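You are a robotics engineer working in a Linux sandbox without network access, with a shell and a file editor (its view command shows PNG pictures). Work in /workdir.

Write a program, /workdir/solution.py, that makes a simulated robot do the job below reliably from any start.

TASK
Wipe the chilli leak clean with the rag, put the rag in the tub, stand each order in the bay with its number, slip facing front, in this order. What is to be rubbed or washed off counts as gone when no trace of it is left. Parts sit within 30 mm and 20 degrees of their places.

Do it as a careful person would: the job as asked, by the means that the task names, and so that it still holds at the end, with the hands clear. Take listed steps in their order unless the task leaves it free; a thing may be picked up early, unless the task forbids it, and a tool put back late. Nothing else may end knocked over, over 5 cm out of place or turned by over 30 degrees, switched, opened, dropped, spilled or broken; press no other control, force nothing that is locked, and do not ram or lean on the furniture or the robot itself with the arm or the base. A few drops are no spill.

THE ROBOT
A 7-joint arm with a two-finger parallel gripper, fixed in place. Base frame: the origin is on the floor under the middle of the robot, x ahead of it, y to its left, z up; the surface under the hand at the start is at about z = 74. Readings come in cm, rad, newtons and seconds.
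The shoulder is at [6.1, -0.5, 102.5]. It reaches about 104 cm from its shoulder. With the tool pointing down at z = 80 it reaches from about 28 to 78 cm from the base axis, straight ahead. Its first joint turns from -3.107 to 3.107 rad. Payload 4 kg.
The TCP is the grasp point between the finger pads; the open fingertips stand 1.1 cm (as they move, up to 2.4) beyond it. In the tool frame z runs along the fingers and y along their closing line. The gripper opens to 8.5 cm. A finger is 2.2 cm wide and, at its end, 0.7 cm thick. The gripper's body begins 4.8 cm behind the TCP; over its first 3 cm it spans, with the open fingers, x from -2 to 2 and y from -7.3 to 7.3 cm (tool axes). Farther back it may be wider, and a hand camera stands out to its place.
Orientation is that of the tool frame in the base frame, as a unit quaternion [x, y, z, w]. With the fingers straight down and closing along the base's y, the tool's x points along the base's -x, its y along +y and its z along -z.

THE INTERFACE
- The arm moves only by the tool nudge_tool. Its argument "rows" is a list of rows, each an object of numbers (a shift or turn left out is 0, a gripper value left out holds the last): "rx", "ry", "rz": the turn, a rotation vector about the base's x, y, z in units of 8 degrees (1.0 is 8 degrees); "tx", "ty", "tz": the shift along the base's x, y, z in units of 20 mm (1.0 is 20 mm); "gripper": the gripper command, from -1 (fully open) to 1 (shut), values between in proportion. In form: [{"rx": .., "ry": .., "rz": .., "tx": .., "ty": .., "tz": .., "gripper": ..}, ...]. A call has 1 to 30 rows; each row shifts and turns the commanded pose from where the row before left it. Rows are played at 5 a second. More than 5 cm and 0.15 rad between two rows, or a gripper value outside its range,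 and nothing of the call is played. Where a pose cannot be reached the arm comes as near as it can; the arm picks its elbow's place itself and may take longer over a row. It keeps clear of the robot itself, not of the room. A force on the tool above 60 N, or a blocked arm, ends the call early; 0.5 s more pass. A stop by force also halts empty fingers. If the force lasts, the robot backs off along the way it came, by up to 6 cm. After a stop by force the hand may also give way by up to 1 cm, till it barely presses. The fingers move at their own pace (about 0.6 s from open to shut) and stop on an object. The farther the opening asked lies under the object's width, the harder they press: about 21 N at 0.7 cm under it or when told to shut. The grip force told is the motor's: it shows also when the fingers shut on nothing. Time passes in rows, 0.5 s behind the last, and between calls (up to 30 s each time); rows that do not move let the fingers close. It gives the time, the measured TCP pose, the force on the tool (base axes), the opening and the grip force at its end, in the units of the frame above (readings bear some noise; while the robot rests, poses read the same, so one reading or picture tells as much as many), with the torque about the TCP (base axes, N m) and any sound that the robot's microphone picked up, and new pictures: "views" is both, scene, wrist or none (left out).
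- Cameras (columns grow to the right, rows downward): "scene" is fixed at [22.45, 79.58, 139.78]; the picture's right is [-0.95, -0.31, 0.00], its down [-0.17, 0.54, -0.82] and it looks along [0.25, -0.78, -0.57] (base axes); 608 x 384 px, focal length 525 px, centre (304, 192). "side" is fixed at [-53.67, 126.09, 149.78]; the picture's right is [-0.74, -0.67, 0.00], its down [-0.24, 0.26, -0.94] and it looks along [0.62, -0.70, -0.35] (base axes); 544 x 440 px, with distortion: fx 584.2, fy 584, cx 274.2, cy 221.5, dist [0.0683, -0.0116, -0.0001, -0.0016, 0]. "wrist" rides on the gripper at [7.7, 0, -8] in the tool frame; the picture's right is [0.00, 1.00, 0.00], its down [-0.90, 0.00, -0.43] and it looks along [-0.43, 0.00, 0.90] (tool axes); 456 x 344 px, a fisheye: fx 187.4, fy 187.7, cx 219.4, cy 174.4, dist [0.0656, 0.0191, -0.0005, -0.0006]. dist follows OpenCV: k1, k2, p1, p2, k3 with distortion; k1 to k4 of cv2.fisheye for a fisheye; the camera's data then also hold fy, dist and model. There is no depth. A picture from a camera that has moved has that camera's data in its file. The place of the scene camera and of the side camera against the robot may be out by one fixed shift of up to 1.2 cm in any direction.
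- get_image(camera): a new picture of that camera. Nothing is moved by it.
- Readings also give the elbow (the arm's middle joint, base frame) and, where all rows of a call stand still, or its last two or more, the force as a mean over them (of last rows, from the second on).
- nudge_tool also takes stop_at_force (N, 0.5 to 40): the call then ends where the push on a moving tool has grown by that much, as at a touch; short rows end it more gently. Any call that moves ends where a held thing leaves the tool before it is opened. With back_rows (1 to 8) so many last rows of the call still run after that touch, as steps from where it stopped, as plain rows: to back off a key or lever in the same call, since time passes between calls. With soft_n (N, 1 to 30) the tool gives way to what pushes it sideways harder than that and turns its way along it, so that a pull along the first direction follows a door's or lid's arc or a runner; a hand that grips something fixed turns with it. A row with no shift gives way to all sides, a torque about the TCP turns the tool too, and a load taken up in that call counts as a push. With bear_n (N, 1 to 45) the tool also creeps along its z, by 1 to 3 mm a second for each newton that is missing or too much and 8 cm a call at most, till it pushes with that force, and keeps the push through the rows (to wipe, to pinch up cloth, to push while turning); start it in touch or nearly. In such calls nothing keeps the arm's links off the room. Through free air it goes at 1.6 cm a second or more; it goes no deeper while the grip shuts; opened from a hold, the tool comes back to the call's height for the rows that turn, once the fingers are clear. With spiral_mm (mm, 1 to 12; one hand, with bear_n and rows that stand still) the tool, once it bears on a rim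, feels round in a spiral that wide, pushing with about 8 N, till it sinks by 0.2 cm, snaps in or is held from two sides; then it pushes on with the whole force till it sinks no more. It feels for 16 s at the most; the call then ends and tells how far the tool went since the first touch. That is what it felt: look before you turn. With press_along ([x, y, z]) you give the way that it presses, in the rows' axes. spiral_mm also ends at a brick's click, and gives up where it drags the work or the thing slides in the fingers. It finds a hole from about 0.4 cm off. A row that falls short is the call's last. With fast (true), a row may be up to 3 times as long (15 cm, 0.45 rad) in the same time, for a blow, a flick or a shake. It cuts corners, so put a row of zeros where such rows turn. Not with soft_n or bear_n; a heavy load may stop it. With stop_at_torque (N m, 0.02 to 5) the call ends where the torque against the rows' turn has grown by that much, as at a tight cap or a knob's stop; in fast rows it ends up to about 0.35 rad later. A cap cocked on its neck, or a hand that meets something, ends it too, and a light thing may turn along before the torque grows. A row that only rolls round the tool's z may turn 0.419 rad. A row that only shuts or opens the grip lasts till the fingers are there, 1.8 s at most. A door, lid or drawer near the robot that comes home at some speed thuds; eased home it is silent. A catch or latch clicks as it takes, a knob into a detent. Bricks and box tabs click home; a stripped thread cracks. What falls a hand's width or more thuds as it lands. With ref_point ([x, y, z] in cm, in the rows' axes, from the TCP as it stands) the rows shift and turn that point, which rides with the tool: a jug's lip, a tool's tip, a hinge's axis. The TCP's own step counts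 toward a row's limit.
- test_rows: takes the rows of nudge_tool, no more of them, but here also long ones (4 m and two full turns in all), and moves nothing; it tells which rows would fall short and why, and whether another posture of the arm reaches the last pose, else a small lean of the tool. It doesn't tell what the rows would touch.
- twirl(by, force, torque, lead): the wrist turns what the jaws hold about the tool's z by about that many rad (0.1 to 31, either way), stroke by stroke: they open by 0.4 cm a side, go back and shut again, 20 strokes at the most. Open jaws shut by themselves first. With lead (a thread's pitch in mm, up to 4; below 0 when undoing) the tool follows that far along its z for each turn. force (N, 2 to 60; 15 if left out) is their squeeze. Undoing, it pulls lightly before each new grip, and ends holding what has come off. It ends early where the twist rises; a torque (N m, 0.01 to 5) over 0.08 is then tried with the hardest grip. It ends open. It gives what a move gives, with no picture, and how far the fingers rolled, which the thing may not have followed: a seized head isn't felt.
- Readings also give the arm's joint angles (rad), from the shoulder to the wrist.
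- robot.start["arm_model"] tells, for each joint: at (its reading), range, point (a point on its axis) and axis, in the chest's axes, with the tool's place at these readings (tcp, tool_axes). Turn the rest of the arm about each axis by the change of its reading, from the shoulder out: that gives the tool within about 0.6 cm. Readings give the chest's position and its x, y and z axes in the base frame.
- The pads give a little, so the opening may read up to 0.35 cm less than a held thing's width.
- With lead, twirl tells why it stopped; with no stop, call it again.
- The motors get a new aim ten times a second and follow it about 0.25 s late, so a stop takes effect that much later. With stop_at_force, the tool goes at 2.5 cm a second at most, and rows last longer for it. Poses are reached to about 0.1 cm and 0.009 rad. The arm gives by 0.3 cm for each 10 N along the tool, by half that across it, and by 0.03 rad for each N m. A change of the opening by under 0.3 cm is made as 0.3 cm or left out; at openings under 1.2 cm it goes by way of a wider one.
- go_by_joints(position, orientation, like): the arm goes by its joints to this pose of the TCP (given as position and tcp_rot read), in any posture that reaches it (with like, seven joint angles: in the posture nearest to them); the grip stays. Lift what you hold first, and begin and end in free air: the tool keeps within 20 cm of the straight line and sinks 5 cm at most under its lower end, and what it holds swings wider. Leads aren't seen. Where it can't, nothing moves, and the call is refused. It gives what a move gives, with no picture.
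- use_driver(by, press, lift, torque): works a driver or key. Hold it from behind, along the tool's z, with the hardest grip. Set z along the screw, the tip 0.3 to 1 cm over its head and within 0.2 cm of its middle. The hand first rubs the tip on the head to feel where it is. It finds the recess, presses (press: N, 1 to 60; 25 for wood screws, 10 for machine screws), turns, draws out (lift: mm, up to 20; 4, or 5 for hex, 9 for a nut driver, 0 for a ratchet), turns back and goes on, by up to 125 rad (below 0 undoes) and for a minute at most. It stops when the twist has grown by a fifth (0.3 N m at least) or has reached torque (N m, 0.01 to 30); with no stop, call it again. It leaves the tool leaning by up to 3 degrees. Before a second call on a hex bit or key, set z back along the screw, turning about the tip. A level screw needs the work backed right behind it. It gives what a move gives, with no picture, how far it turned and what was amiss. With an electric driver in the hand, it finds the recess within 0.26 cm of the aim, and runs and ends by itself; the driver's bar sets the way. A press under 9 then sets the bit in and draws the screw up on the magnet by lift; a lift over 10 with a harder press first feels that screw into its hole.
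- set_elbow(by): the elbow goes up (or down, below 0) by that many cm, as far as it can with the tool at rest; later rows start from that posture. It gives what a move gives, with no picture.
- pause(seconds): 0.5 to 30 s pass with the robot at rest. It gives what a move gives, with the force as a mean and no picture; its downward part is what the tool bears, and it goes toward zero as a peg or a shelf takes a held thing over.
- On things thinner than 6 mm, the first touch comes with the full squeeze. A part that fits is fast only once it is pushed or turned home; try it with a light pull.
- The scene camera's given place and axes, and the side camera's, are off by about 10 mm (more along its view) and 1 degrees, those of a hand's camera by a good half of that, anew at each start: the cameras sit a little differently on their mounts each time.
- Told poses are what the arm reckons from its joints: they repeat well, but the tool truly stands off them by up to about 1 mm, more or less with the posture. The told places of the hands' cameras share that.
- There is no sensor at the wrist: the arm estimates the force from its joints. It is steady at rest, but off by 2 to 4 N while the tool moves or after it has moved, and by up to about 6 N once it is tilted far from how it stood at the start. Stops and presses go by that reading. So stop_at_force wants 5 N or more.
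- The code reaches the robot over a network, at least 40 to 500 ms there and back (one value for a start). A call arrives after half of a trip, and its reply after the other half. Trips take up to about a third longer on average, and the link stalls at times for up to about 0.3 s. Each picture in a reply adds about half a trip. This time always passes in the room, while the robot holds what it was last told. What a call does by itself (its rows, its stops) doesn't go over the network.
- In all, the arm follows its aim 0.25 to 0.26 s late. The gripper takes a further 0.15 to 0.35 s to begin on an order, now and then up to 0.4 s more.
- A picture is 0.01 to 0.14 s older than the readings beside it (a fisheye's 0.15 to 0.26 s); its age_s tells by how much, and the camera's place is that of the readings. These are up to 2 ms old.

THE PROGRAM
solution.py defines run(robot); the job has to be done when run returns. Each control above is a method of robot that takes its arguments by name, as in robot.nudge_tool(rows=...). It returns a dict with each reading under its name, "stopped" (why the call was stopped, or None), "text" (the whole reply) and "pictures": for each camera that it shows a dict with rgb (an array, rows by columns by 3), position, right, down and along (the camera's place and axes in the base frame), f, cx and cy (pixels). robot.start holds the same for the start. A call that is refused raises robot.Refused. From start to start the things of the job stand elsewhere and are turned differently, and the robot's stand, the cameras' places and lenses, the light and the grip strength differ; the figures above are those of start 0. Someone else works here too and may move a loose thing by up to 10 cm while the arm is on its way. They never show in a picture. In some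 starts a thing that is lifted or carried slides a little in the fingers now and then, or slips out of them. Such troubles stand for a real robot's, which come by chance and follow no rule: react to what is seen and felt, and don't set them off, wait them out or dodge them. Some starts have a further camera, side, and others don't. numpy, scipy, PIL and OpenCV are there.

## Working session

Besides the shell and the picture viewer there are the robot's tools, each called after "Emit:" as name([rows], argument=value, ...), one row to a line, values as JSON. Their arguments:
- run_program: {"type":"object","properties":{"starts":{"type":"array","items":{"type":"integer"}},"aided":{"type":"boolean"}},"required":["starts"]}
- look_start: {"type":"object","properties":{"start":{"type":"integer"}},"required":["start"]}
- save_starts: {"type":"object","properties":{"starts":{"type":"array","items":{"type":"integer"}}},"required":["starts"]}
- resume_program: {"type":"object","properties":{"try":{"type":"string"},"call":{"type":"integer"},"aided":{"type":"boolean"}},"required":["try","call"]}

Start 0 reads:
time: 0.0
position: [47.85, -14.51, 103.51]
tcp_rot: [0.0, 1.0, 0.0, 0.0]
contact_force: [0.0, 0.0, 0.0]
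torque: [0.0, 0.0, 0.0]
grip_width: 8.51
finger_force: 0.0
joint angles: [0.23, 0.403, 0.841, 1.508, -0.302, 1.367, -2.51]
elbow: [22.58, 3.1, 141.02]
chest position: [-0.01, 0.01, 102.48]
chest axes: [[1.0, 0.0004, 0.0], [-0.0004, 1.0, 0.0], [0.0, 0.0, 1.0]]
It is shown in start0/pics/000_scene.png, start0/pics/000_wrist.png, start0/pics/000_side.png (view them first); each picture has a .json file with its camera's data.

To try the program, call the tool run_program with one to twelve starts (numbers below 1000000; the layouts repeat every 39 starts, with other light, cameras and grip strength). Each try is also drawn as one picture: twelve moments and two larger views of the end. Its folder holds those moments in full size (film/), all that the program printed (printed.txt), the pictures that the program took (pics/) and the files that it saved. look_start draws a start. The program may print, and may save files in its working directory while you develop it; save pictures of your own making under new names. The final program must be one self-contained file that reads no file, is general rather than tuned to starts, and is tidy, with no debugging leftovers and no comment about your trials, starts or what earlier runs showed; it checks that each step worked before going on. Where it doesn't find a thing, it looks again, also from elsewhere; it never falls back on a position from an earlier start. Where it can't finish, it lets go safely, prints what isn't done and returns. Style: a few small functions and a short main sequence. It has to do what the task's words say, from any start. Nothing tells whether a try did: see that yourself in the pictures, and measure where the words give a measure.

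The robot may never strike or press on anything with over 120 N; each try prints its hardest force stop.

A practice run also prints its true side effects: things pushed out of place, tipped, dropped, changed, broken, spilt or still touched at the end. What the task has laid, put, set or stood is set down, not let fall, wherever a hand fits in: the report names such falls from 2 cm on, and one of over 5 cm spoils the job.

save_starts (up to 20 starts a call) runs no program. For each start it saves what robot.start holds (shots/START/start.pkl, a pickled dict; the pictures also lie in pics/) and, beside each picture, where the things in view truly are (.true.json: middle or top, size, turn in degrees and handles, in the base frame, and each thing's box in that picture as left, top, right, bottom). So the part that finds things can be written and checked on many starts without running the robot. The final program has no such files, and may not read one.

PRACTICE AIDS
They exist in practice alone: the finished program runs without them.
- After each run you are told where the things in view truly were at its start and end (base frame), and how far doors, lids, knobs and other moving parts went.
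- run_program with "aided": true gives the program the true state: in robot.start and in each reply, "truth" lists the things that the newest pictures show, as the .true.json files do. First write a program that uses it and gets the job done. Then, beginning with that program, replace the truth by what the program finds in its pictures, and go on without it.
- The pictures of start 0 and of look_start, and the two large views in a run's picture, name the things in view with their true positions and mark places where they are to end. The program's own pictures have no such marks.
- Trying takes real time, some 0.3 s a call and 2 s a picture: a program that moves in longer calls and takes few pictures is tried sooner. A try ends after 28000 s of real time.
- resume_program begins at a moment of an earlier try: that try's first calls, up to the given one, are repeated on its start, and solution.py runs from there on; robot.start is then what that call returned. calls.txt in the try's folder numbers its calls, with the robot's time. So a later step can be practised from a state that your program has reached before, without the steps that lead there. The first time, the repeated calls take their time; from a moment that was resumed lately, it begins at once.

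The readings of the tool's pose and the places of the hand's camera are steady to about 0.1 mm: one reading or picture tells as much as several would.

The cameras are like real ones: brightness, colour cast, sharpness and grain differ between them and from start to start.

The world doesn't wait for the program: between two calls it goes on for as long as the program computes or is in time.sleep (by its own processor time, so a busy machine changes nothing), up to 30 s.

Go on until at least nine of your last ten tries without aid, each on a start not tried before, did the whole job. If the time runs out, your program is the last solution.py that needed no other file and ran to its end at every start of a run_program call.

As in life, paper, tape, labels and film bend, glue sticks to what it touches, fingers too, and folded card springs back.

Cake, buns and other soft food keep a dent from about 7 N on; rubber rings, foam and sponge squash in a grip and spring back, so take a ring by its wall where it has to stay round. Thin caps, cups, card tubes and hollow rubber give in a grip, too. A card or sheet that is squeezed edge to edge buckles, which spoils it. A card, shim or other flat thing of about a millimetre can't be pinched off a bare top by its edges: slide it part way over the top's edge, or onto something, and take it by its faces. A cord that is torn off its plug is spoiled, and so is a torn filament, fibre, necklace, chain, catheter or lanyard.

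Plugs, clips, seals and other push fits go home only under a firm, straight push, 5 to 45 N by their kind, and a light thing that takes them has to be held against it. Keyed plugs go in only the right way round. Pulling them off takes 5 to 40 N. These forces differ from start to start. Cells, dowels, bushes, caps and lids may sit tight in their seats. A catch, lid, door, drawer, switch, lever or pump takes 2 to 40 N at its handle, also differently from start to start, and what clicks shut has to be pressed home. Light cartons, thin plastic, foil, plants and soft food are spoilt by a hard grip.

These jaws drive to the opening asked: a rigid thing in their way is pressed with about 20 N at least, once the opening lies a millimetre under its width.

```bash
cd /workdir; ls -laR . | head -50; cat start0/pics/*.json; nproc; python3 -c "import cv2, scipy, numpy; print(cv2.__version__, scipy.__version__, numpy.__version__)"
```

```text
.:
total 16
drwxr-xr-x  4 agent agent 4096 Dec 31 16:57 .
drwxr-xr-x 22 root  root  4096 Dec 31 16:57 ..
drwxr-xr-x  2 agent agent 4096 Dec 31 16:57 pics
drwxr-xr-x  3 agent agent 4096 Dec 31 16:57 start0

./pics:
total 8
drwxr-xr-x 2 agent agent 4096 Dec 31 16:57 .
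drwxr-xr-x 4 agent agent 4096 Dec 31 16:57 ..

./start0:
total 12
drwxr-xr-x 3 agent agent 4096 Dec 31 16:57 .
drwxr-xr-x 4 agent agent 4096 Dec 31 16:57 ..
drwxr-xr-x 2 agent agent 4096 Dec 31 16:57 pics

./start0/pics:
total 928
drwxr-xr-x 2 agent agent   4096 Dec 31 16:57 .
drwxr-xr-x 3 agent agent   4096 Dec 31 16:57 ..
-rw-r--r-- 1 agent agent    195 Jan  1  1970 000_scene.json
-rw-r--r-- 1 agent agent 367601 Jan  1  1970 000_scene.png
-rw-r--r-- 1 agent agent    278 Jan  1  1970 000_side.json
-rw-r--r-- 1 agent agent 342357 Jan  1  1970 000_side.png
-rw-r--r-- 1 agent agent    270 Jan  1  1970 000_wrist.json
-rw-r--r-- 1 agent agent 214926 Jan  1  1970 000_wrist.png
{"position": [22.45, 79.58, 139.78], "right": [-0.9521, -0.3058, 0.0], "down": [-0.1749, 0.5446, -0.8203], "along": [0.2508, -0.781, -0.572], "f": 525.2, "cx": 304.0, "cy": 192.0, "age_s": 0.071}{"position": [-53.67, 126.09, 149.78], "right": [-0.7446, -0.6675, 0.0], "down": [-0.2357, 0.263, -0.9356], "along": [0.6245, -0.6967, -0.3531], "f": 584.2, "cx": 274.2, "cy": 221.5, "fy": 584.0, "dist": [0.0683, -0.0116, -0.0001, -0.0016, 0], "model": "radial", "age_s": 0.097}{"position": [40.17, -14.51, 111.53], "right": [0.0006, 1.0, -0.0019], "down": [0.9024, 0.0003, 0.431], "along": [0.431, -0.0019, -0.9024], "f": 187.4, "cx": 219.4, "cy": 174.4, "fy": 187.7, "dist": [0.0656, 0.0191, -0.0005, -0.0006], "model": "fisheye", "age_s": 0.197}2
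4.12.0 1.16.1 2.3.5
```

View /workdir/start0/pics/000_scene.png

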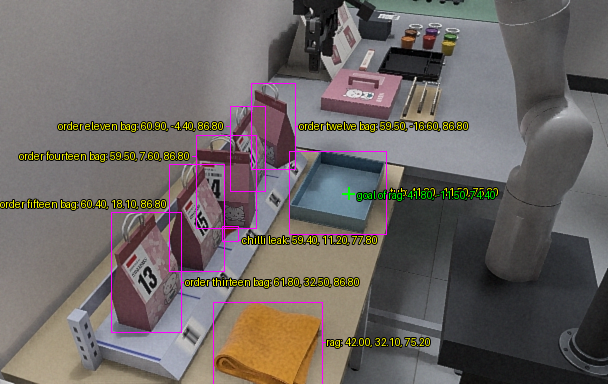

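View /workdir/start0/pics/000_wrist.png

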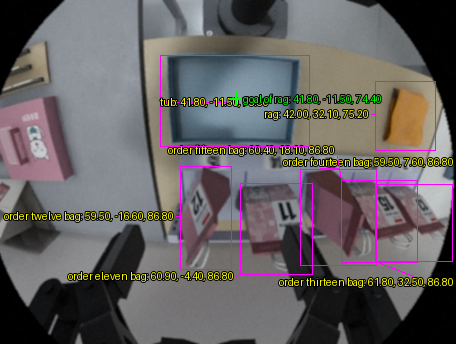

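View /workdir/start0/pics/000_side.png

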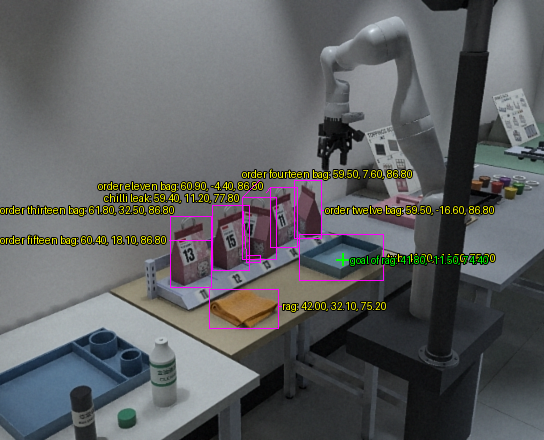

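Emit:
save_starts(starts=[0,1,2,3,4,5,6,7,8,9,10,11,12,13,14,15,16,17,18,19])

```text
shots/0: start.pkl, pics/000_scene.true.json, pics/000_wrist.true.json, pics/000_side.true.json
shots/1: start.pkl, pics/000_scene.true.json, pics/000_wrist.true.json, pics/000_side.true.json
shots/2: start.pkl, pics/000_scene.true.json, pics/000_wrist.true.json, pics/000_side.true.json
shots/3: start.pkl, pics/000_scene.true.json, pics/000_wrist.true.json, pics/000_side.true.json
shots/4: start.pkl, pics/000_scene.true.json, pics/000_wrist.true.json, pics/000_side.true.json
shots/5: start.pkl, pics/000_scene.true.json, pics/000_wrist.true.json, pics/000_side.true.json
shots/6: start.pkl, pics/000_scene.true.json, pics/000_wrist.true.json, pics/000_side.true.json
shots/7: start.pkl, pics/000_scene.true.json, pics/000_wrist.true.json, pics/000_side.true.json
shots/8: start.pkl, pics/000_scene.true.json, pics/000_wrist.true.json, pics/000_side.true.json
shots/9: start.pkl, pics/000_scene.true.json, pics/000_wrist.true.json, pics/000_side.true.json
shots/10: start.pkl, pics/000_scene.true.json, pics/000_wrist.true.json, pics/000_side.true.json
shots/11: start.pkl, pics/000_scene.true.json, pics/000_wrist.true.json, pics/000_side.true.json
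shots/12: start.pkl, pics/000_scene.true.json, pics/000_wrist.true.json, pics/000_side.true.json
shots/13: start.pkl, pics/000_scene.true.json, pics/000_wrist.true.json, pics/000_side.true.json
shots/14: start.pkl, pics/000_scene.true.json, pics/000_wrist.true.json, pics/000_side.true.json
shots/15: start.pkl, pics/000_scene.true.json, pics/000_wrist.true.json, pics/000_side.true.json
shots/16: start.pkl, pics/000_scene.true.json, pics/000_wrist.true.json, pics/000_side.true.json
shots/17: start.pkl, pics/000_scene.true.json, pics/000_wrist.true.json, pics/000_side.true.json
shots/18: start.pkl, pics/000_scene.true.json, pics/000_wrist.true.json, pics/000_side.true.json
shots/19: start.pkl, pics/000_scene.true.json, pics/000_wrist.true.json, pics/000_side.true.json
```

```bash
cd /workdir; ls shots shots/0 shots/0/*; cat shots/0/pics/*wrist.true.json; python3 -c "
import pickle
d=pickle.load(open('shots/0/start.pkl','rb'))
for k,v in d.items():
    if k=='pictures':
        for c,p in v.items(): print(c,{a:(b if a!='rgb' else b.shape) for a,b in p.items()})
    else: print(k,v)
"
```

```text
shots/0/start.pkl

shots:
0
1
10
11
12
13
14
15
16
17
18
19
2
3
4
5
6
7
8
9

shots/0:
pics
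start.pkl

shots/0/pics:
000_scene.json
000_scene.png
000_scene.true.json
000_side.json
000_side.png
000_side.true.json
000_wrist.json
000_wrist.png
000_wrist.true.json
{"time_s": 0.0, "things": [{"name": "rag", "centre": [42.0, 32.1, 75.2], "corners": [[34.8, 37.0, 74.3], [35.4, 25.8, 76.2], [47.8, 25.8, 74.3], [47.9, 38.0, 74.3]], "top_z": 77.4, "own_corners": [[37.5, 38.6, 74.3], [37.0, 37.5, 74.9], [34.8, 37.0, 74.3], [36.2, 38.1, 75.8]], "lies_open": 0.31, "box": [375, 81, 435, 150]}, {"name": "chilli leak", "centre": [59.4, 11.2, 77.8], "size": [11.5, 8.5, 0.1], "yaw": -90.0, "tilt": 0, "foot_top_z": [77.7, 77.8]}, {"name": "tub", "top": [41.8, -11.5, 74.4], "size": [22.0, 15.0], "yaw": -90.0}, {"name": "order eleven bag", "centre": [60.9, -4.4, 86.8], "size": [9.6, 5.6, 18.1], "yaw": -86.0, "tilt": 0, "foot_top_z": [77.7, 95.8], "box": [240, 183, 312, 274]}, {"name": "order twelve bag", "centre": [59.5, -16.6, 86.8], "size": [9.6, 5.6, 18.1], "yaw": -27.0, "tilt": 0, "foot_top_z": [77.7, 95.8], "box": [180, 166, 231, 269]}, {"name": "order thirteen bag", "centre": [61.8, 32.5, 86.8], "size": [9.6, 5.6, 18.1], "yaw": -89.0, "tilt": 0, "foot_top_z": [77.7, 95.8], "box": [375, 184, 452, 261]}, {"name": "order fourteen bag", "centre": [59.5, 7.6, 86.8], "size": [9.6, 5.6, 18.1], "yaw": -169.0, "tilt": 0, "foot_top_z": [77.7, 95.8], "box": [300, 169, 376, 265]}, {"name": "order fifteen bag", "centre": [60.4, 18.1, 86.8], "size": [9.6, 5.6, 18.1], "yaw": -87.0, "tilt": 0, "foot_top_z": [77.7, 95.8], "box": [341, 180, 417, 262]}, {"name": "tub", "centre": [41.8, -11.5, 75.8], "size": [22.6, 15.6, 3.6], "yaw": -90.0, "tilt": 0, "foot_top_z": [74.0, 77.6], "box": [160, 55, 309, 146]}]}stopped None
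text time: 0.0
position: [47.85, -14.51, 103.51]
tcp_rot: [0.0, 1.0, 0.0, 0.0]
contact_force: [0.0, 0.0, 0.0]
torque: [0.0, 0.0, 0.0]
grip_width: 8.51
finger_force: 0.0
joint angles: [0.23, 0.403, 0.841, 1.508, -0.302, 1.367, -2.51]
elbow: [22.58, 3.1, 141.02]
chest position: [-0.01, 0.01, 102.48]
chest axes: [[1.0, 0.0004, 0.0], [-0.0004, 1.0, 0.0], [0.0, 0.0, 1.0]]
time 0.0
position [47.85, -14.51, 103.51]
tcp_rot [0.0, 1.0, 0.0, 0.0]
contact_force [0.0, 0.0, 0.0]
torque [0.0, 0.0, 0.0]
grip_width 8.51
finger_force 0.0
joint angles [0.23, 0.403, 0.841, 1.508, -0.302, 1.367, -2.51]
elbow [22.58, 3.1, 141.02]
chest position [-0.01, 0.01, 102.48]
chest axes [[1.0, 0.0004, 0.0], [-0.0004, 1.0, 0.0], [0.0, 0.0, 1.0]]
scene {'position': array([ 22.45,  79.58, 139.78]), 'right': array([-0.9521, -0.3058,  0.    ]), 'down': array([-0.1749,  0.5446, -0.8203]), 'along': array([ 0.2508, -0.781 , -0.572 ]), 'f': 525.2, 'cx': 304.0, 'cy': 192.0, 'age_s': 0.071, 'rgb': (384, 608, 3)}
wrist {'position': array([ 40.17, -14.51, 111.53]), 'right': array([ 6.0e-04,  1.0e+00, -1.9e-03]), 'down': array([9.024e-01, 3.000e-04, 4.310e-01]), 'along': array([ 0.431 , -0.0019, -0.9024]), 'f': 187.4, 'cx': 219.4, 'cy': 174.4, 'fy': 187.7, 'dist': array([ 0.0656,  0.0191, -0.0005, -0.0006]), 'model': 'fisheye', 'age_s': 0.197, 'rgb': (344, 456, 3)}
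side {'position': array([-53.67, 126.09, 149.78]), 'right': array([-0.7446, -0.6675,  0.    ]), 'down': array([-0.2357,  0.263 , -0.9356]), 'along': array([ 0.6245, -0.6967, -0.3531]), 'f': 584.2, 'cx': 274.2, 'cy': 221.5, 'fy': 584.0, 'dist': array([ 0.0683, -0.0116, -0.0001, -0.0016,  0.    ]), 'model': 'radial', 'age_s': 0.097, 'rgb': (440, 544, 3)}
arm_model {'at': [0.23003, 0.40265, 0.84073, 1.50727, -0.30247, 1.36642, -2.51031], 'range': [[-3.05433, 3.05433], [-2.19911, 2.19911], [-3.05433, 3.05433], [0.03491, 2.53073], [-3.05433, 3.05433], [-2.04204, 2.04204], [-3.05433, 3.05433]], 'point': [[6.0, 0.0, -12.84], [6.12, -0.52, 0.0], [14.29, 0.74, 19.36], [22.65, 3.13, 38.52], [39.45, -8.42, 34.12], [47.82, -14.53, 31.98], [47.84, -14.53, 15.23]], 'axis': [[0.0, 0.0, 1.0], [-0.2281, 0.9736, 0.0], [-0.3815, -0.0894, -0.92], [0.5153, 0.8057, -0.292], [-0.7901, 0.5787, 0.2024], [0.5908, 0.8068, -0.0003], [-0.0003, 0.0005, 1.0]], 'slides': [False, False, False, False, False, False, False], 'tcp': [47.84, -14.54, 1.03], 'tool_axes': [[-1.0, 0.0008, -0.0003], [0.0008, 1.0, -0.0005], [0.0003, -0.0005, -1.0]]}
```

Emit:
save_starts(starts=[20,21,22,23,24,25,26,27,28,29,30,31,32,33,34,35,36,37,38,39])

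```text
shots/20: start.pkl, pics/000_scene.true.json, pics/000_wrist.true.json, pics/000_side.true.json
shots/21: start.pkl, pics/000_scene.true.json, pics/000_wrist.true.json, pics/000_side.true.json
shots/22: start.pkl, pics/000_scene.true.json, pics/000_wrist.true.json, pics/000_side.true.json
shots/23: start.pkl, pics/000_scene.true.json, pics/000_wrist.true.json, pics/000_side.true.json
shots/24: start.pkl, pics/000_scene.true.json, pics/000_wrist.true.json, pics/000_side.true.json
shots/25: start.pkl, pics/000_scene.true.json, pics/000_wrist.true.json, pics/000_side.true.json
shots/26: start.pkl, pics/000_scene.true.json, pics/000_wrist.true.json, pics/000_side.true.json
shots/27: start.pkl, pics/000_scene.true.json, pics/000_wrist.true.json, pics/000_side.true.json
shots/28: start.pkl, pics/000_scene.true.json, pics/000_wrist.true.json, pics/000_side.true.json
shots/29: start.pkl, pics/000_scene.true.json, pics/000_wrist.true.json, pics/000_side.true.json
shots/30: start.pkl, pics/000_scene.true.json, pics/000_wrist.true.json, pics/000_side.true.json
shots/31: start.pkl, pics/000_scene.true.json, pics/000_wrist.true.json, pics/000_side.true.json
shots/32: start.pkl, pics/000_scene.true.json, pics/000_wrist.true.json, pics/000_side.true.json
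shots/33: start.pkl, pics/000_scene.true.json, pics/000_wrist.true.json, pics/000_side.true.json
shots/34: start.pkl, pics/000_scene.true.json, pics/000_wrist.true.json, pics/000_side.true.json
shots/35: start.pkl, pics/000_scene.true.json, pics/000_wrist.true.json, pics/000_side.true.json
shots/36: start.pkl, pics/000_scene.true.json, pics/000_wrist.true.json, pics/000_side.true.json
shots/37: start.pkl, pics/000_scene.true.json, pics/000_wrist.true.json, pics/000_side.true.json
shots/38: start.pkl, pics/000_scene.true.json, pics/000_wrist.true.json, pics/000_side.true.json
shots/39: start.pkl, pics/000_scene.true.json, pics/000_wrist.true.json, pics/000_side.true.json
```

```bash
cd /workdir; mkdir -p dev; cat > dev/mont.py <<'E'
import pickle,sys,cv2,numpy as np
cam=sys.argv[1]; ids=list(map(int,sys.argv[4:])); cols=int(sys.argv[3])
ims=[]
for i in ids:
    d=pickle.load(open(f'shots/{i}/start.pkl','rb'))
    if cam not in d['pictures']: continue
    im=d['pictures'][cam]['rgb'][:,:,::-1].copy()
    cv2.putText(im,str(i),(5,20),0,0.7,(0,255,255),2)
    ims.append(im)
H=max(i.shape[0] for i in ims);W=max(i.shape[1] for i in ims)
ims=[cv2.copyMakeBorder(i,0,H-i.shape[0],0,W-i.shape[1],0) for i in ims]
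while len(ims)%cols: ims.append(ims[0]*0)
cv2.imwrite(sys.argv[2],np.vstack([np.hstack(ims[i:i+cols]) for i in range(0,len(ims),cols)]))
E
python3 dev/mont.py scene dev/a.png 3 0 1 2 3 4 5 6 7 8; python3 dev/mont.py wrist dev/b.png 4 0 1 2 3 4 5 6 7 8 9 10 11
python3 - <<'E'
import json,pickle
for i in range(20):
    d=pickle.load(open(f'shots/{i}/start.pkl','rb'))
    print('==',i,d['position'],d['tcp_rot'],d['chest position'],[(c,p['rgb'].shape[:2],p['position'].tolist(),p['f']) for c,p in d['pictures'].items()])
    T={}
    for c in d['pictures']:
        for t in json.load(open(f'shots/{i}/pics/000_{c}.true.json'))['things']:
            if 'centre' in t: T[t['name']]=t
    for n,t in T.items(): print('   ',n,t['centre'],t.get('size'),t.get('yaw'),t.get('foot_top_z'),t.get('top_z'))
E
```

```text
== 0 [47.85, -14.51, 103.51] [0.0, 1.0, 0.0, 0.0] [-0.01, 0.01, 102.48] [('scene', (384, 608), [22.45, 79.58, 139.78], 525.2), ('wrist', (344, 456), [40.17, -14.51, 111.53], 187.4), ('side', (440, 544), [-53.67, 126.09, 149.78], 584.2)]
    rag [42.0, 32.1, 75.2] None None None 77.4
    chilli leak [59.4, 11.2, 77.8] [11.5, 8.5, 0.1] -90.0 [77.7, 77.8] None
    order eleven bag [60.9, -4.4, 86.8] [9.6, 5.6, 18.1] -86.0 [77.7, 95.8] None
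    order twelve bag [59.5, -16.6, 86.8] [9.6, 5.6, 18.1] -27.0 [77.7, 95.8] None
    order thirteen bag [61.8, 32.5, 86.8] [9.6, 5.6, 18.1] -89.0 [77.7, 95.8] None
    order fourteen bag [59.5, 7.6, 86.8] [9.6, 5.6, 18.1] -169.0 [77.7, 95.8] None
    order fifteen bag [60.4, 18.1, 86.8] [9.6, 5.6, 18.1] -87.0 [77.7, 95.8] None
    tub [41.8, -11.5, 75.8] [22.6, 15.6, 3.6] -90.0 [74.0, 77.6] None
== 1 [36.56, 23.21, 113.52] [0.001, 1.0, 0.0, 0.0] [-0.0, 0.0, 102.48] [('scene', (384, 608), [65.62, 83.92, 174.44], 527.5), ('wrist', (344, 456), [28.87, 23.19, 121.53], 187.4), ('side', (440, 544), [5.85, -70.54, 123.95], 470.3)]
    rag [52.0, 17.1, 75.2] None None None 77.4
    chilli leak [69.4, -3.8, 77.8] [11.5, 8.5, 0.1] -90.0 [77.7, 77.8] None
    order eleven bag [69.8, -16.2, 86.8] [9.6, 5.6, 18.1] 14.0 [77.7, 95.8] None
    order twelve bag [67.4, -28.1, 86.8] [9.6, 5.6, 18.1] 170.0 [77.7, 95.8] None
    order thirteen bag [71.2, 18.9, 86.8] [9.6, 5.6, 18.1] -84.0 [77.7, 95.8] None
    order fourteen bag [71.1, -6.7, 86.8] [9.6, 5.6, 18.1] 162.0 [77.7, 95.8] None
    order fifteen bag [71.3, 3.8, 86.8] [9.6, 5.6, 18.1] -89.0 [77.7, 95.8] None
    cleaner bottle [38.5, 53.0, 81.0] [5.0, 5.0, 14.0] 0.0 [74.0, 88.0] None
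== 2 [45.77, -4.77, 110.67] [-0.001, 1.0, -0.001, 0.001] [-0.01, -0.01, 102.49] [('scene', (384, 608), [10.78, -51.79, 158.71], 493.7), ('wrist', (344, 456), [38.05, -4.76, 118.7], 187.4), ('side', (440, 544), [-5.73, -113.28, 116.69], 584.2)]
    rag [42.0, 17.1, 75.2] None None None 77.4
    chilli leak [59.4, -3.8, 77.8] [11.5, 8.5, 0.1] -90.0 [77.7, 77.8] None
    order eleven bag [61.2, -11.8, 86.8] [9.6, 5.6, 18.1] -169.0 [77.7, 95.8] None
    order twelve bag [58.4, -30.7, 86.8] [9.6, 5.6, 18.1] -1.0 [77.7, 95.8] None
    order thirteen bag [61.0, 20.0, 86.8] [9.6, 5.6, 18.1] -87.0 [77.7, 95.8] None
    order fourteen bag [59.4, -2.2, 86.8] [9.6, 5.6, 18.1] -2.0 [77.7, 95.8] None
    order fifteen bag [60.2, 8.6, 86.8] [9.6, 5.6, 18.1] -86.0 [77.7, 95.8] None
    tub [41.8, -26.5, 75.8] [22.6, 15.6, 3.6] -90.0 [74.0, 77.6] None
== 3 [44.91, 13.66, 108.83] [-0.001, 1.0, 0.0, 0.0] [0.01, -0.01, 102.48] [('scene', (384, 608), [10.16, -79.23, 174.9], 527.5), ('wrist', (344, 456), [37.19, 13.68, 116.85], 187.4), ('side', (440, 544), [-55.5, -101.39, 156.99], 584.2)]
    rag [52.0, 22.1, 75.2] None None None 77.4
    chilli leak [69.4, 1.2, 77.8] [11.5, 8.5, 0.1] -90.0 [77.7, 77.8] None
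    order eleven bag [68.9, -13.2, 86.8] [9.6, 5.6, 18.1] 154.0 [77.7, 95.8] None
    order twelve bag [71.0, -25.0, 86.8] [9.6, 5.6, 18.1] -95.0 [77.7, 95.8] None
    order thirteen bag [71.0, 25.9, 86.8] [9.6, 5.6, 18.1] 101.0 [77.7, 95.8] None
    order fourteen bag [70.2, -1.1, 86.8] [9.6, 5.6, 18.1] 58.0 [77.7, 95.8] None
    order fifteen bag [71.0, 12.5, 86.8] [9.6, 5.6, 18.1] -85.0 [77.7, 95.8] None
== 4 [50.34, 16.45, 103.26] [0.0, 1.0, 0.001, 0.0] [0.02, -0.01, 102.47] [('scene', (384, 608), [18.8, -53.38, 136.57], 469.8), ('wrist', (344, 456), [42.64, 16.44, 111.31], 187.4), ('side', (440, 544), [20.42, 95.03, 106.24], 584.2)]
    rag [47.0, 37.1, 75.2] None None None 77.4
    chilli leak [64.4, 16.2, 77.8] [11.5, 8.5, 0.1] -90.0 [77.7, 77.8] None
    order eleven bag [65.9, 1.0, 86.8] [9.6, 5.6, 18.1] -90.0 [77.7, 95.8] None
    order twelve bag [65.9, -11.9, 86.8] [9.6, 5.6, 18.1] 142.0 [77.7, 95.8] None
    order thirteen bag [64.8, 39.0, 86.8] [9.6, 5.6, 18.1] -91.0 [77.7, 95.8] None
    order fourteen bag [66.7, 14.8, 86.8] [9.6, 5.6, 18.1] -99.0 [77.7, 95.8] None
    order fifteen bag [65.6, 26.6, 86.8] [9.6, 5.6, 18.1] -83.0 [77.7, 95.8] None
    tub [46.8, -6.5, 75.8] [22.6, 15.6, 3.6] -90.0 [74.0, 77.6] None
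== 5 [45.38, 7.22, 108.63] [0.0, 1.0, 0.0, -0.001] [0.01, 0.02, 102.47] [('scene', (384, 608), [-5.16, -163.52, 213.12], 527.5), ('wrist', (344, 456), [37.67, 7.22, 116.67], 187.4), ('side', (440, 544), [-1.74, -69.02, 112.23], 576.6)]
    rag [37.0, 27.1, 75.2] None None None 77.4
    chilli leak [54.4, 6.2, 77.8] [11.5, 8.5, 0.1] -90.0 [77.7, 77.8] None
    order eleven bag [56.9, -8.9, 86.8] [9.6, 5.6, 18.1] -89.0 [77.7, 95.8] None
    order twelve bag [54.6, -21.8, 86.8] [9.6, 5.6, 18.1] 38.0 [77.7, 95.8] None
    order thirteen bag [56.5, 28.8, 86.8] [9.6, 5.6, 18.1] -78.0 [77.7, 95.8] None
    order fourteen bag [55.1, 4.0, 86.8] [9.6, 5.6, 18.1] -83.0 [77.7, 95.8] None
    order fifteen bag [55.4, 16.8, 86.8] [9.6, 5.6, 18.1] -81.0 [77.7, 95.8] None
    tub [36.8, -16.5, 75.8] [22.6, 15.6, 3.6] -90.0 [74.0, 77.6] None
== 6 [46.13, -8.55, 105.16] [0.0, 1.0, 0.001, 0.0] [0.0, -0.01, 102.48] [('scene', (384, 608), [-4.17, -53.52, 142.5], 478.2), ('wrist', (344, 456), [38.42, -8.56, 113.18], 187.4), ('side', (440, 544), [-16.22, 54.5, 125.25], 584.2)]
    rag [42.0, 22.1, 75.2] None None None 77.4
    chilli leak [59.4, 1.2, 77.8] [11.5, 8.5, 0.1] -90.0 [77.7, 77.8] None
    order eleven bag [60.0, -12.7, 86.8] [9.6, 5.6, 18.1] -90.0 [77.7, 95.8] None
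    order twelve bag [60.2, -25.1, 86.8] [9.6, 5.6, 18.1] -95.0 [77.7, 95.8] None
    order thirteen bag [61.0, 25.0, 86.8] [9.6, 5.6, 18.1] -87.0 [77.7, 95.8] None
    order fourteen bag [60.4, -0.5, 86.8] [9.6, 5.6, 18.1] -98.0 [77.7, 95.8] None
    order fifteen bag [59.1, 13.1, 86.8] [9.6, 5.6, 18.1] 166.0 [77.7, 95.8] None
    tub [41.8, -21.5, 75.8] [22.6, 15.6, 3.6] -90.0 [74.0, 77.6] None
== 7 [35.96, -28.59, 105.92] [-0.003, 1.0, -0.001, -0.001] [-0.01, -0.02, 102.48] [('scene', (384, 608), [0.42, 62.28, 142.23], 527.5), ('wrist', (344, 456), [28.26, -28.64, 113.96], 187.4), ('side', (440, 544), [3.03, -69.98, 106.84], 482.2)]
    rag [42.0, 27.1, 75.2] None None None 77.4
    chilli leak [59.4, 6.2, 77.8] [11.5, 8.5, 0.1] -90.0 [77.7, 77.8] None
    order eleven bag [60.0, -9.0, 86.8] [9.6, 5.6, 18.1] 9.0 [77.7, 95.8] None
    order twelve bag [58.4, -22.6, 86.8] [9.6, 5.6, 18.1] -86.0 [77.7, 95.8] None
    order thirteen bag [57.7, 29.4, 86.8] [9.6, 5.6, 18.1] -9.0 [77.7, 95.8] None
    order fourteen bag [61.6, 6.4, 86.8] [9.6, 5.6, 18.1] -91.0 [77.7, 95.8] None
    order fifteen bag [60.2, 18.9, 86.8] [9.6, 5.6, 18.1] -86.0 [77.7, 95.8] None
    tub [41.8, -16.5, 75.8] [22.6, 15.6, 3.6] -90.0 [74.0, 77.6] None
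== 8 [29.93, 22.83, 113.43] [-0.001, 1.0, -0.001, 0.001] [0.0, -0.01, 102.49] [('scene', (384, 608), [27.2, 52.71, 157.9], 527.5), ('wrist', (344, 456), [22.21, 22.84, 121.47], 187.4), ('side', (440, 544), [-8.06, 60.28, 108.2], 483.6)]
    rag [52.0, 22.1, 75.2] None None None 77.4
    chilli leak [69.4, 1.2, 77.8] [11.5, 8.5, 0.1] -90.0 [77.7, 77.8] None
    order eleven bag [70.8, -12.4, 86.8] [9.6, 5.6, 18.1] -87.0 [77.7, 95.8] None
    order twelve bag [69.6, -24.2, 86.8] [9.6, 5.6, 18.1] 42.0 [77.7, 95.8] None
    order thirteen bag [70.4, 29.4, 86.8] [9.6, 5.6, 18.1] -77.0 [77.7, 95.8] None
    order fourteen bag [69.8, 3.2, 86.8] [9.6, 5.6, 18.1] -36.0 [77.7, 95.8] None
    order fifteen bag [70.0, 15.3, 86.8] [9.6, 5.6, 18.1] -103.0 [77.7, 95.8] None
== 9 [44.93, -9.78, 106.53] [0.0, 1.0, 0.001, 0.0] [0.02, -0.0, 102.47] [('scene', (384, 608), [63.56, 72.54, 153.56], 425.3), ('wrist', (344, 456), [37.24, -9.79, 114.58], 187.4), ('side', (440, 544), [-19.45, 67.98, 119.73], 584.2)]
    rag [42.0, 37.1, 75.2] None None None 77.4
    chilli leak [59.4, 16.2, 77.8] [11.5, 8.5, 0.1] -90.0 [77.7, 77.8] None
    order eleven bag [59.5, 0.4, 86.8] [9.6, 5.6, 18.1] 0.0 [77.7, 95.8] None
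    order twelve bag [58.8, -11.4, 86.8] [9.6, 5.6, 18.1] -169.0 [77.7, 95.8] None
    order thirteen bag [57.3, 38.0, 86.8] [9.6, 5.6, 18.1] 15.0 [77.7, 95.8] None
    order fourteen bag [60.8, 12.3, 86.8] [9.6, 5.6, 18.1] -85.0 [77.7, 95.8] None
    order fifteen bag [61.9, 26.9, 86.8] [9.6, 5.6, 18.1] 87.0 [77.7, 95.8] None
    tub [41.8, -6.5, 75.8] [22.6, 15.6, 3.6] -90.0 [74.0, 77.6] None
== 10 [45.86, -3.63, 111.46] [-0.001, 1.0, 0.0, 0.001] [0.01, 0.01, 102.49] [('scene', (384, 608), [6.61, 65.56, 155.62], 527.5), ('wrist', (344, 456), [38.38, -3.66, 119.04], 187.4), ('side', (440, 544), [-11.72, -89.8, 126.59], 584.2)]
    rag [37.0, 37.1, 75.2] None None None 77.4
    chilli leak [54.4, 16.2, 77.8] [11.5, 8.5, 0.1] -90.0 [77.7, 77.8] None
    order eleven bag [57.1, 3.8, 86.8] [9.6, 5.6, 18.1] -88.0 [77.7, 95.8] None
    order twelve bag [56.0, -10.0, 86.8] [9.6, 5.6, 18.1] -95.0 [77.7, 95.8] None
    order thirteen bag [54.9, 37.6, 86.8] [9.6, 5.6, 18.1] -168.0 [77.7, 95.8] None
    order fourteen bag [56.4, 15.4, 86.8] [9.6, 5.6, 18.1] -96.0 [77.7, 95.8] None
    order fifteen bag [56.0, 27.5, 86.8] [9.6, 5.6, 18.1] -85.0 [77.7, 95.8] None
    tub [36.8, -6.5, 75.8] [22.6, 15.6, 3.6] -90.0 [74.0, 77.6] None
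== 11 [21.66, -38.16, 106.92] [0.0, 1.0, -0.001, 0.0] [0.01, 0.01, 102.49] [('scene', (384, 608), [61.78, 24.28, 162.05], 463.0), ('wrist', (344, 456), [13.96, -38.11, 114.94], 187.4), ('side', (440, 544), [-39.85, -47.48, 127.82], 500.0)]
    rag [48.8, -3.5, 75.2] None None None 77.4
    chilli leak [46.4, -30.5, 77.8] [11.5, 8.5, 0.1] -135.0 [77.7, 77.8] None
    order eleven bag [38.4, -41.8, 86.8] [9.6, 5.6, 18.1] -136.0 [77.7, 95.8] None
    order twelve bag [29.6, -50.0, 86.8] [9.6, 5.6, 18.1] -142.0 [77.7, 95.8] None
    order thirteen bag [64.5, -11.3, 86.8] [9.6, 5.6, 18.1] -34.0 [77.7, 95.8] None
    order fourteen bag [47.4, -33.5, 86.8] [9.6, 5.6, 18.1] -139.0 [77.7, 95.8] None
    order fifteen bag [55.8, -24.0, 86.8] [9.6, 5.6, 18.1] -125.0 [77.7, 95.8] None
    tub [17.9, -34.2, 75.8] [22.6, 15.6, 3.6] -135.0 [74.0, 77.6] None
== 12 [42.04, -18.03, 106.96] [0.0, 1.0, 0.001, 0.0] [0.01, -0.0, 102.49] [('scene', (384, 608), [46.27, 52.45, 157.5], 460.4), ('wrist', (344, 456), [34.34, -18.03, 114.98], 187.4), ('side', (440, 544), [-5.99, -74.6, 106.64], 467.4)]
    rag [42.0, 17.1, 75.2] None None None 77.4
    chilli leak [59.4, -3.8, 77.8] [11.5, 8.5, 0.1] -90.0 [77.7, 77.8] None
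    order eleven bag [58.7, -15.6, 86.8] [9.6, 5.6, 18.1] 166.0 [77.7, 95.8] None
    order twelve bag [59.9, -30.5, 86.8] [9.6, 5.6, 18.1] -100.0 [77.7, 95.8] None
    order thirteen bag [58.5, 21.5, 86.8] [9.6, 5.6, 18.1] 129.0 [77.7, 95.8] None
    order fourteen bag [59.1, -3.4, 86.8] [9.6, 5.6, 18.1] 19.0 [77.7, 95.8] None
    order fifteen bag [61.8, 8.9, 86.8] [9.6, 5.6, 18.1] -89.0 [77.7, 95.8] None
    tub [41.8, -26.5, 75.8] [22.6, 15.6, 3.6] -90.0 [74.0, 77.6] None
== 13 [43.03, 16.28, 103.08] [0.0, 1.0, 0.0, 0.0] [-0.0, -0.02, 102.49] [('scene', (384, 608), [20.55, -55.6, 151.17], 435.1), ('wrist', (344, 456), [35.32, 16.26, 111.11], 187.4), ('side', (440, 544), [-34.61, -119.82, 156.78], 584.2)]
    rag [52.0, 22.1, 75.2] None None None 77.4
    chilli leak [69.4, 1.2, 77.8] [11.5, 8.5, 0.1] -90.0 [77.7, 77.8] None
    order eleven bag [71.0, -12.5, 86.8] [9.6, 5.6, 18.1] -86.0 [77.7, 95.8] None
    order twelve bag [70.5, -24.1, 86.8] [9.6, 5.6, 18.1] -93.0 [77.7, 95.8] None
    order thirteen bag [71.9, 25.6, 86.8] [9.6, 5.6, 18.1] -88.0 [77.7, 95.8] None
    order fourteen bag [71.0, -0.6, 86.8] [9.6, 5.6, 18.1] -93.0 [77.7, 95.8] None
    order fifteen bag [70.5, 13.2, 86.8] [9.6, 5.6, 18.1] -88.0 [77.7, 95.8] None
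== 14 [47.26, -26.76, 106.48] [0.001, 1.0, 0.0, -0.001] [0.01, -0.01, 102.48] [('scene', (384, 608), [8.05, -54.83, 133.9], 468.6), ('wrist', (344, 456), [39.59, -26.74, 114.53], 187.4), ('side', (440, 544), [-43.76, -108.92, 151.89], 584.2)]
    rag [47.0, 32.1, 75.2] None None None 77.4
    chilli leak [64.4, 11.2, 77.8] [11.5, 8.5, 0.1] -90.0 [77.7, 77.8] None
    order eleven bag [65.6, -6.6, 86.8] [9.6, 5.6, 18.1] -84.0 [77.7, 95.8] None
    order twelve bag [66.5, -19.1, 86.8] [9.6, 5.6, 18.1] -82.0 [77.7, 95.8] None
    order thirteen bag [66.7, 34.3, 86.8] [9.6, 5.6, 18.1] -90.0 [77.7, 95.8] None
    order fourteen bag [66.5, 9.0, 86.8] [9.6, 5.6, 18.1] -94.0 [77.7, 95.8] None
    order fifteen bag [65.2, 22.5, 86.8] [9.6, 5.6, 18.1] -88.0 [77.7, 95.8] None
    tub [46.8, -11.5, 75.8] [22.6, 15.6, 3.6] -90.0 [74.0, 77.6] None
== 15 [45.92, -2.2, 103.33] [0.0, 1.0, 0.0, 0.0] [-0.0, -0.02, 102.48] [('scene', (384, 608), [-38.14, -50.44, 134.57], 468.9), ('wrist', (344, 456), [37.99, -2.21, 111.24], 187.4), ('side', (440, 544), [67.54, 47.94, 119.36], 584.2)]
    rag [48.8, -10.6, 75.2] None None None 77.4
    chilli leak [46.4, -37.6, 77.8] [11.5, 8.5, 0.1] -135.0 [77.7, 77.8] None
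    order eleven bag [38.7, -46.7, 86.8] [9.6, 5.6, 18.1] -136.0 [77.7, 95.8] None
    order twelve bag [31.8, -55.4, 86.8] [9.6, 5.6, 18.1] 135.0 [77.7, 95.8] None
    order thirteen bag [64.3, -21.9, 86.8] [9.6, 5.6, 18.1] -132.0 [77.7, 95.8] None
    order fourteen bag [47.9, -39.1, 86.8] [9.6, 5.6, 18.1] -143.0 [77.7, 95.8] None
    order fifteen bag [56.3, -30.3, 86.8] [9.6, 5.6, 18.1] -128.0 [77.7, 95.8] None
    cleaner bottle [64.7, 24.4, 81.0] [5.0, 5.0, 14.0] -45.0 [74.0, 88.0] None
== 16 [45.83, 3.88, 105.01] [-0.001, 1.0, 0.0, 0.0] [0.01, 0.01, 102.48] [('scene', (384, 608), [32.68, 69.38, 192.43], 527.5), ('wrist', (344, 456), [38.11, 3.85, 113.05], 187.4), ('side', (440, 544), [-7.62, -64.22, 121.28], 566.8)]
    rag [42.0, 22.1, 75.2] None None None 77.4
    chilli leak [59.4, 1.2, 77.8] [11.5, 8.5, 0.1] -90.0 [77.7, 77.8] None
    order eleven bag [61.6, -11.6, 86.8] [9.6, 5.6, 18.1] 92.0 [77.7, 95.8] None
    order twelve bag [58.3, -22.2, 86.8] [9.6, 5.6, 18.1] -179.0 [77.7, 95.8] None
    order thirteen bag [59.6, 25.1, 86.8] [9.6, 5.6, 18.1] -86.0 [77.7, 95.8] None
    order fourteen bag [59.3, 1.7, 86.8] [9.6, 5.6, 18.1] 165.0 [77.7, 95.8] None
    order fifteen bag [61.0, 12.5, 86.8] [9.6, 5.6, 18.1] -85.0 [77.7, 95.8] None
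    tub [41.8, -21.5, 75.8] [22.6, 15.6, 3.6] -90.0 [74.0, 77.6] None
== 17 [30.4, -29.74, 104.69] [-0.001, 1.0, -0.001, 0.0] [-0.01, 0.0, 102.49] [('scene', (384, 608), [39.05, 54.42, 160.23], 446.3), ('wrist', (344, 456), [22.71, -29.74, 112.72], 187.4), ('side', (440, 544), [-10.87, -60.74, 123.13], 584.2)]
    rag [42.0, 22.1, 75.2] None None None 77.4
    chilli leak [59.4, 1.2, 77.8] [11.5, 8.5, 0.1] -90.0 [77.7, 77.8] None
    order eleven bag [61.1, -13.1, 86.8] [9.6, 5.6, 18.1] -95.0 [77.7, 95.8] None
    order twelve bag [59.4, -24.1, 86.8] [9.6, 5.6, 18.1] 6.0 [77.7, 95.8] None
    order thirteen bag [61.8, 25.0, 86.8] [9.6, 5.6, 18.1] -89.0 [77.7, 95.8] None
    order fourteen bag [58.3, -0.1, 86.8] [9.6, 5.6, 18.1] -32.0 [77.7, 95.8] None
    order fifteen bag [61.1, 11.9, 86.8] [9.6, 5.6, 18.1] -85.0 [77.7, 95.8] None
    tub [41.8, -21.5, 75.8] [22.6, 15.6, 3.6] -90.0 [74.0, 77.6] None
== 18 [46.69, 4.0, 109.61] [-0.001, 1.0, 0.0, 0.0] [-0.01, -0.01, 102.48] [('scene', (384, 608), [5.27, 70.56, 141.88], 527.5), ('wrist', (344, 456), [38.99, 4.02, 117.67], 187.4), ('side', (440, 544), [-4.77, -56.35, 120.58], 554.8)]
    rag [42.0, 32.1, 75.2] None None None 77.4
    chilli leak [59.4, 11.2, 77.8] [11.5, 8.5, 0.1] -90.0 [77.7, 77.8] None
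    order eleven bag [59.6, -4.8, 86.8] [9.6, 5.6, 18.1] 167.0 [77.7, 95.8] None
    order twelve bag [59.3, -14.9, 86.8] [9.6, 5.6, 18.1] -173.0 [77.7, 95.8] None
    order thirteen bag [59.0, 36.9, 86.8] [9.6, 5.6, 18.1] -92.0 [77.7, 95.8] None
    order fourteen bag [60.3, 6.5, 86.8] [9.6, 5.6, 18.1] -100.0 [77.7, 95.8] None
    order fifteen bag [61.0, 25.2, 86.8] [9.6, 5.6, 18.1] -10.0 [77.7, 95.8] None
    tub [41.8, -11.5, 75.8] [22.6, 15.6, 3.6] -90.0 [74.0, 77.6] None
== 19 [45.96, 1.76, 103.5] [-0.001, 1.0, 0.0, 0.0] [0.0, -0.0, 102.49] [('scene', (384, 608), [14.56, -61.36, 147.2], 486.6), ('wrist', (344, 456), [38.26, 1.73, 111.55], 187.4), ('side', (440, 544), [54.8, -115.13, 127.2], 584.2)]
    rag [42.0, 22.1, 75.2] None None None 77.4
    chilli leak [59.4, 1.2, 77.8] [11.5, 8.5, 0.1] -90.0 [77.7, 77.8] None
    order eleven bag [61.4, -12.8, 86.8] [9.6, 5.6, 18.1] -89.0 [77.7, 95.8] None
    order twelve bag [61.7, -24.7, 86.8] [9.6, 5.6, 18.1] 101.0 [77.7, 95.8] None
    order thirteen bag [58.8, 25.4, 86.8] [9.6, 5.6, 18.1] -134.0 [77.7, 95.8] None
    order fourteen bag [61.0, -0.7, 86.8] [9.6, 5.6, 18.1] -88.0 [77.7, 95.8] None
    order fifteen bag [61.0, 12.5, 86.8] [9.6, 5.6, 18.1] -85.0 [77.7, 95.8] None
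    tub [41.8, -21.5, 75.8] [22.6, 15.6, 3.6] -90.0 [74.0, 77.6] None
```

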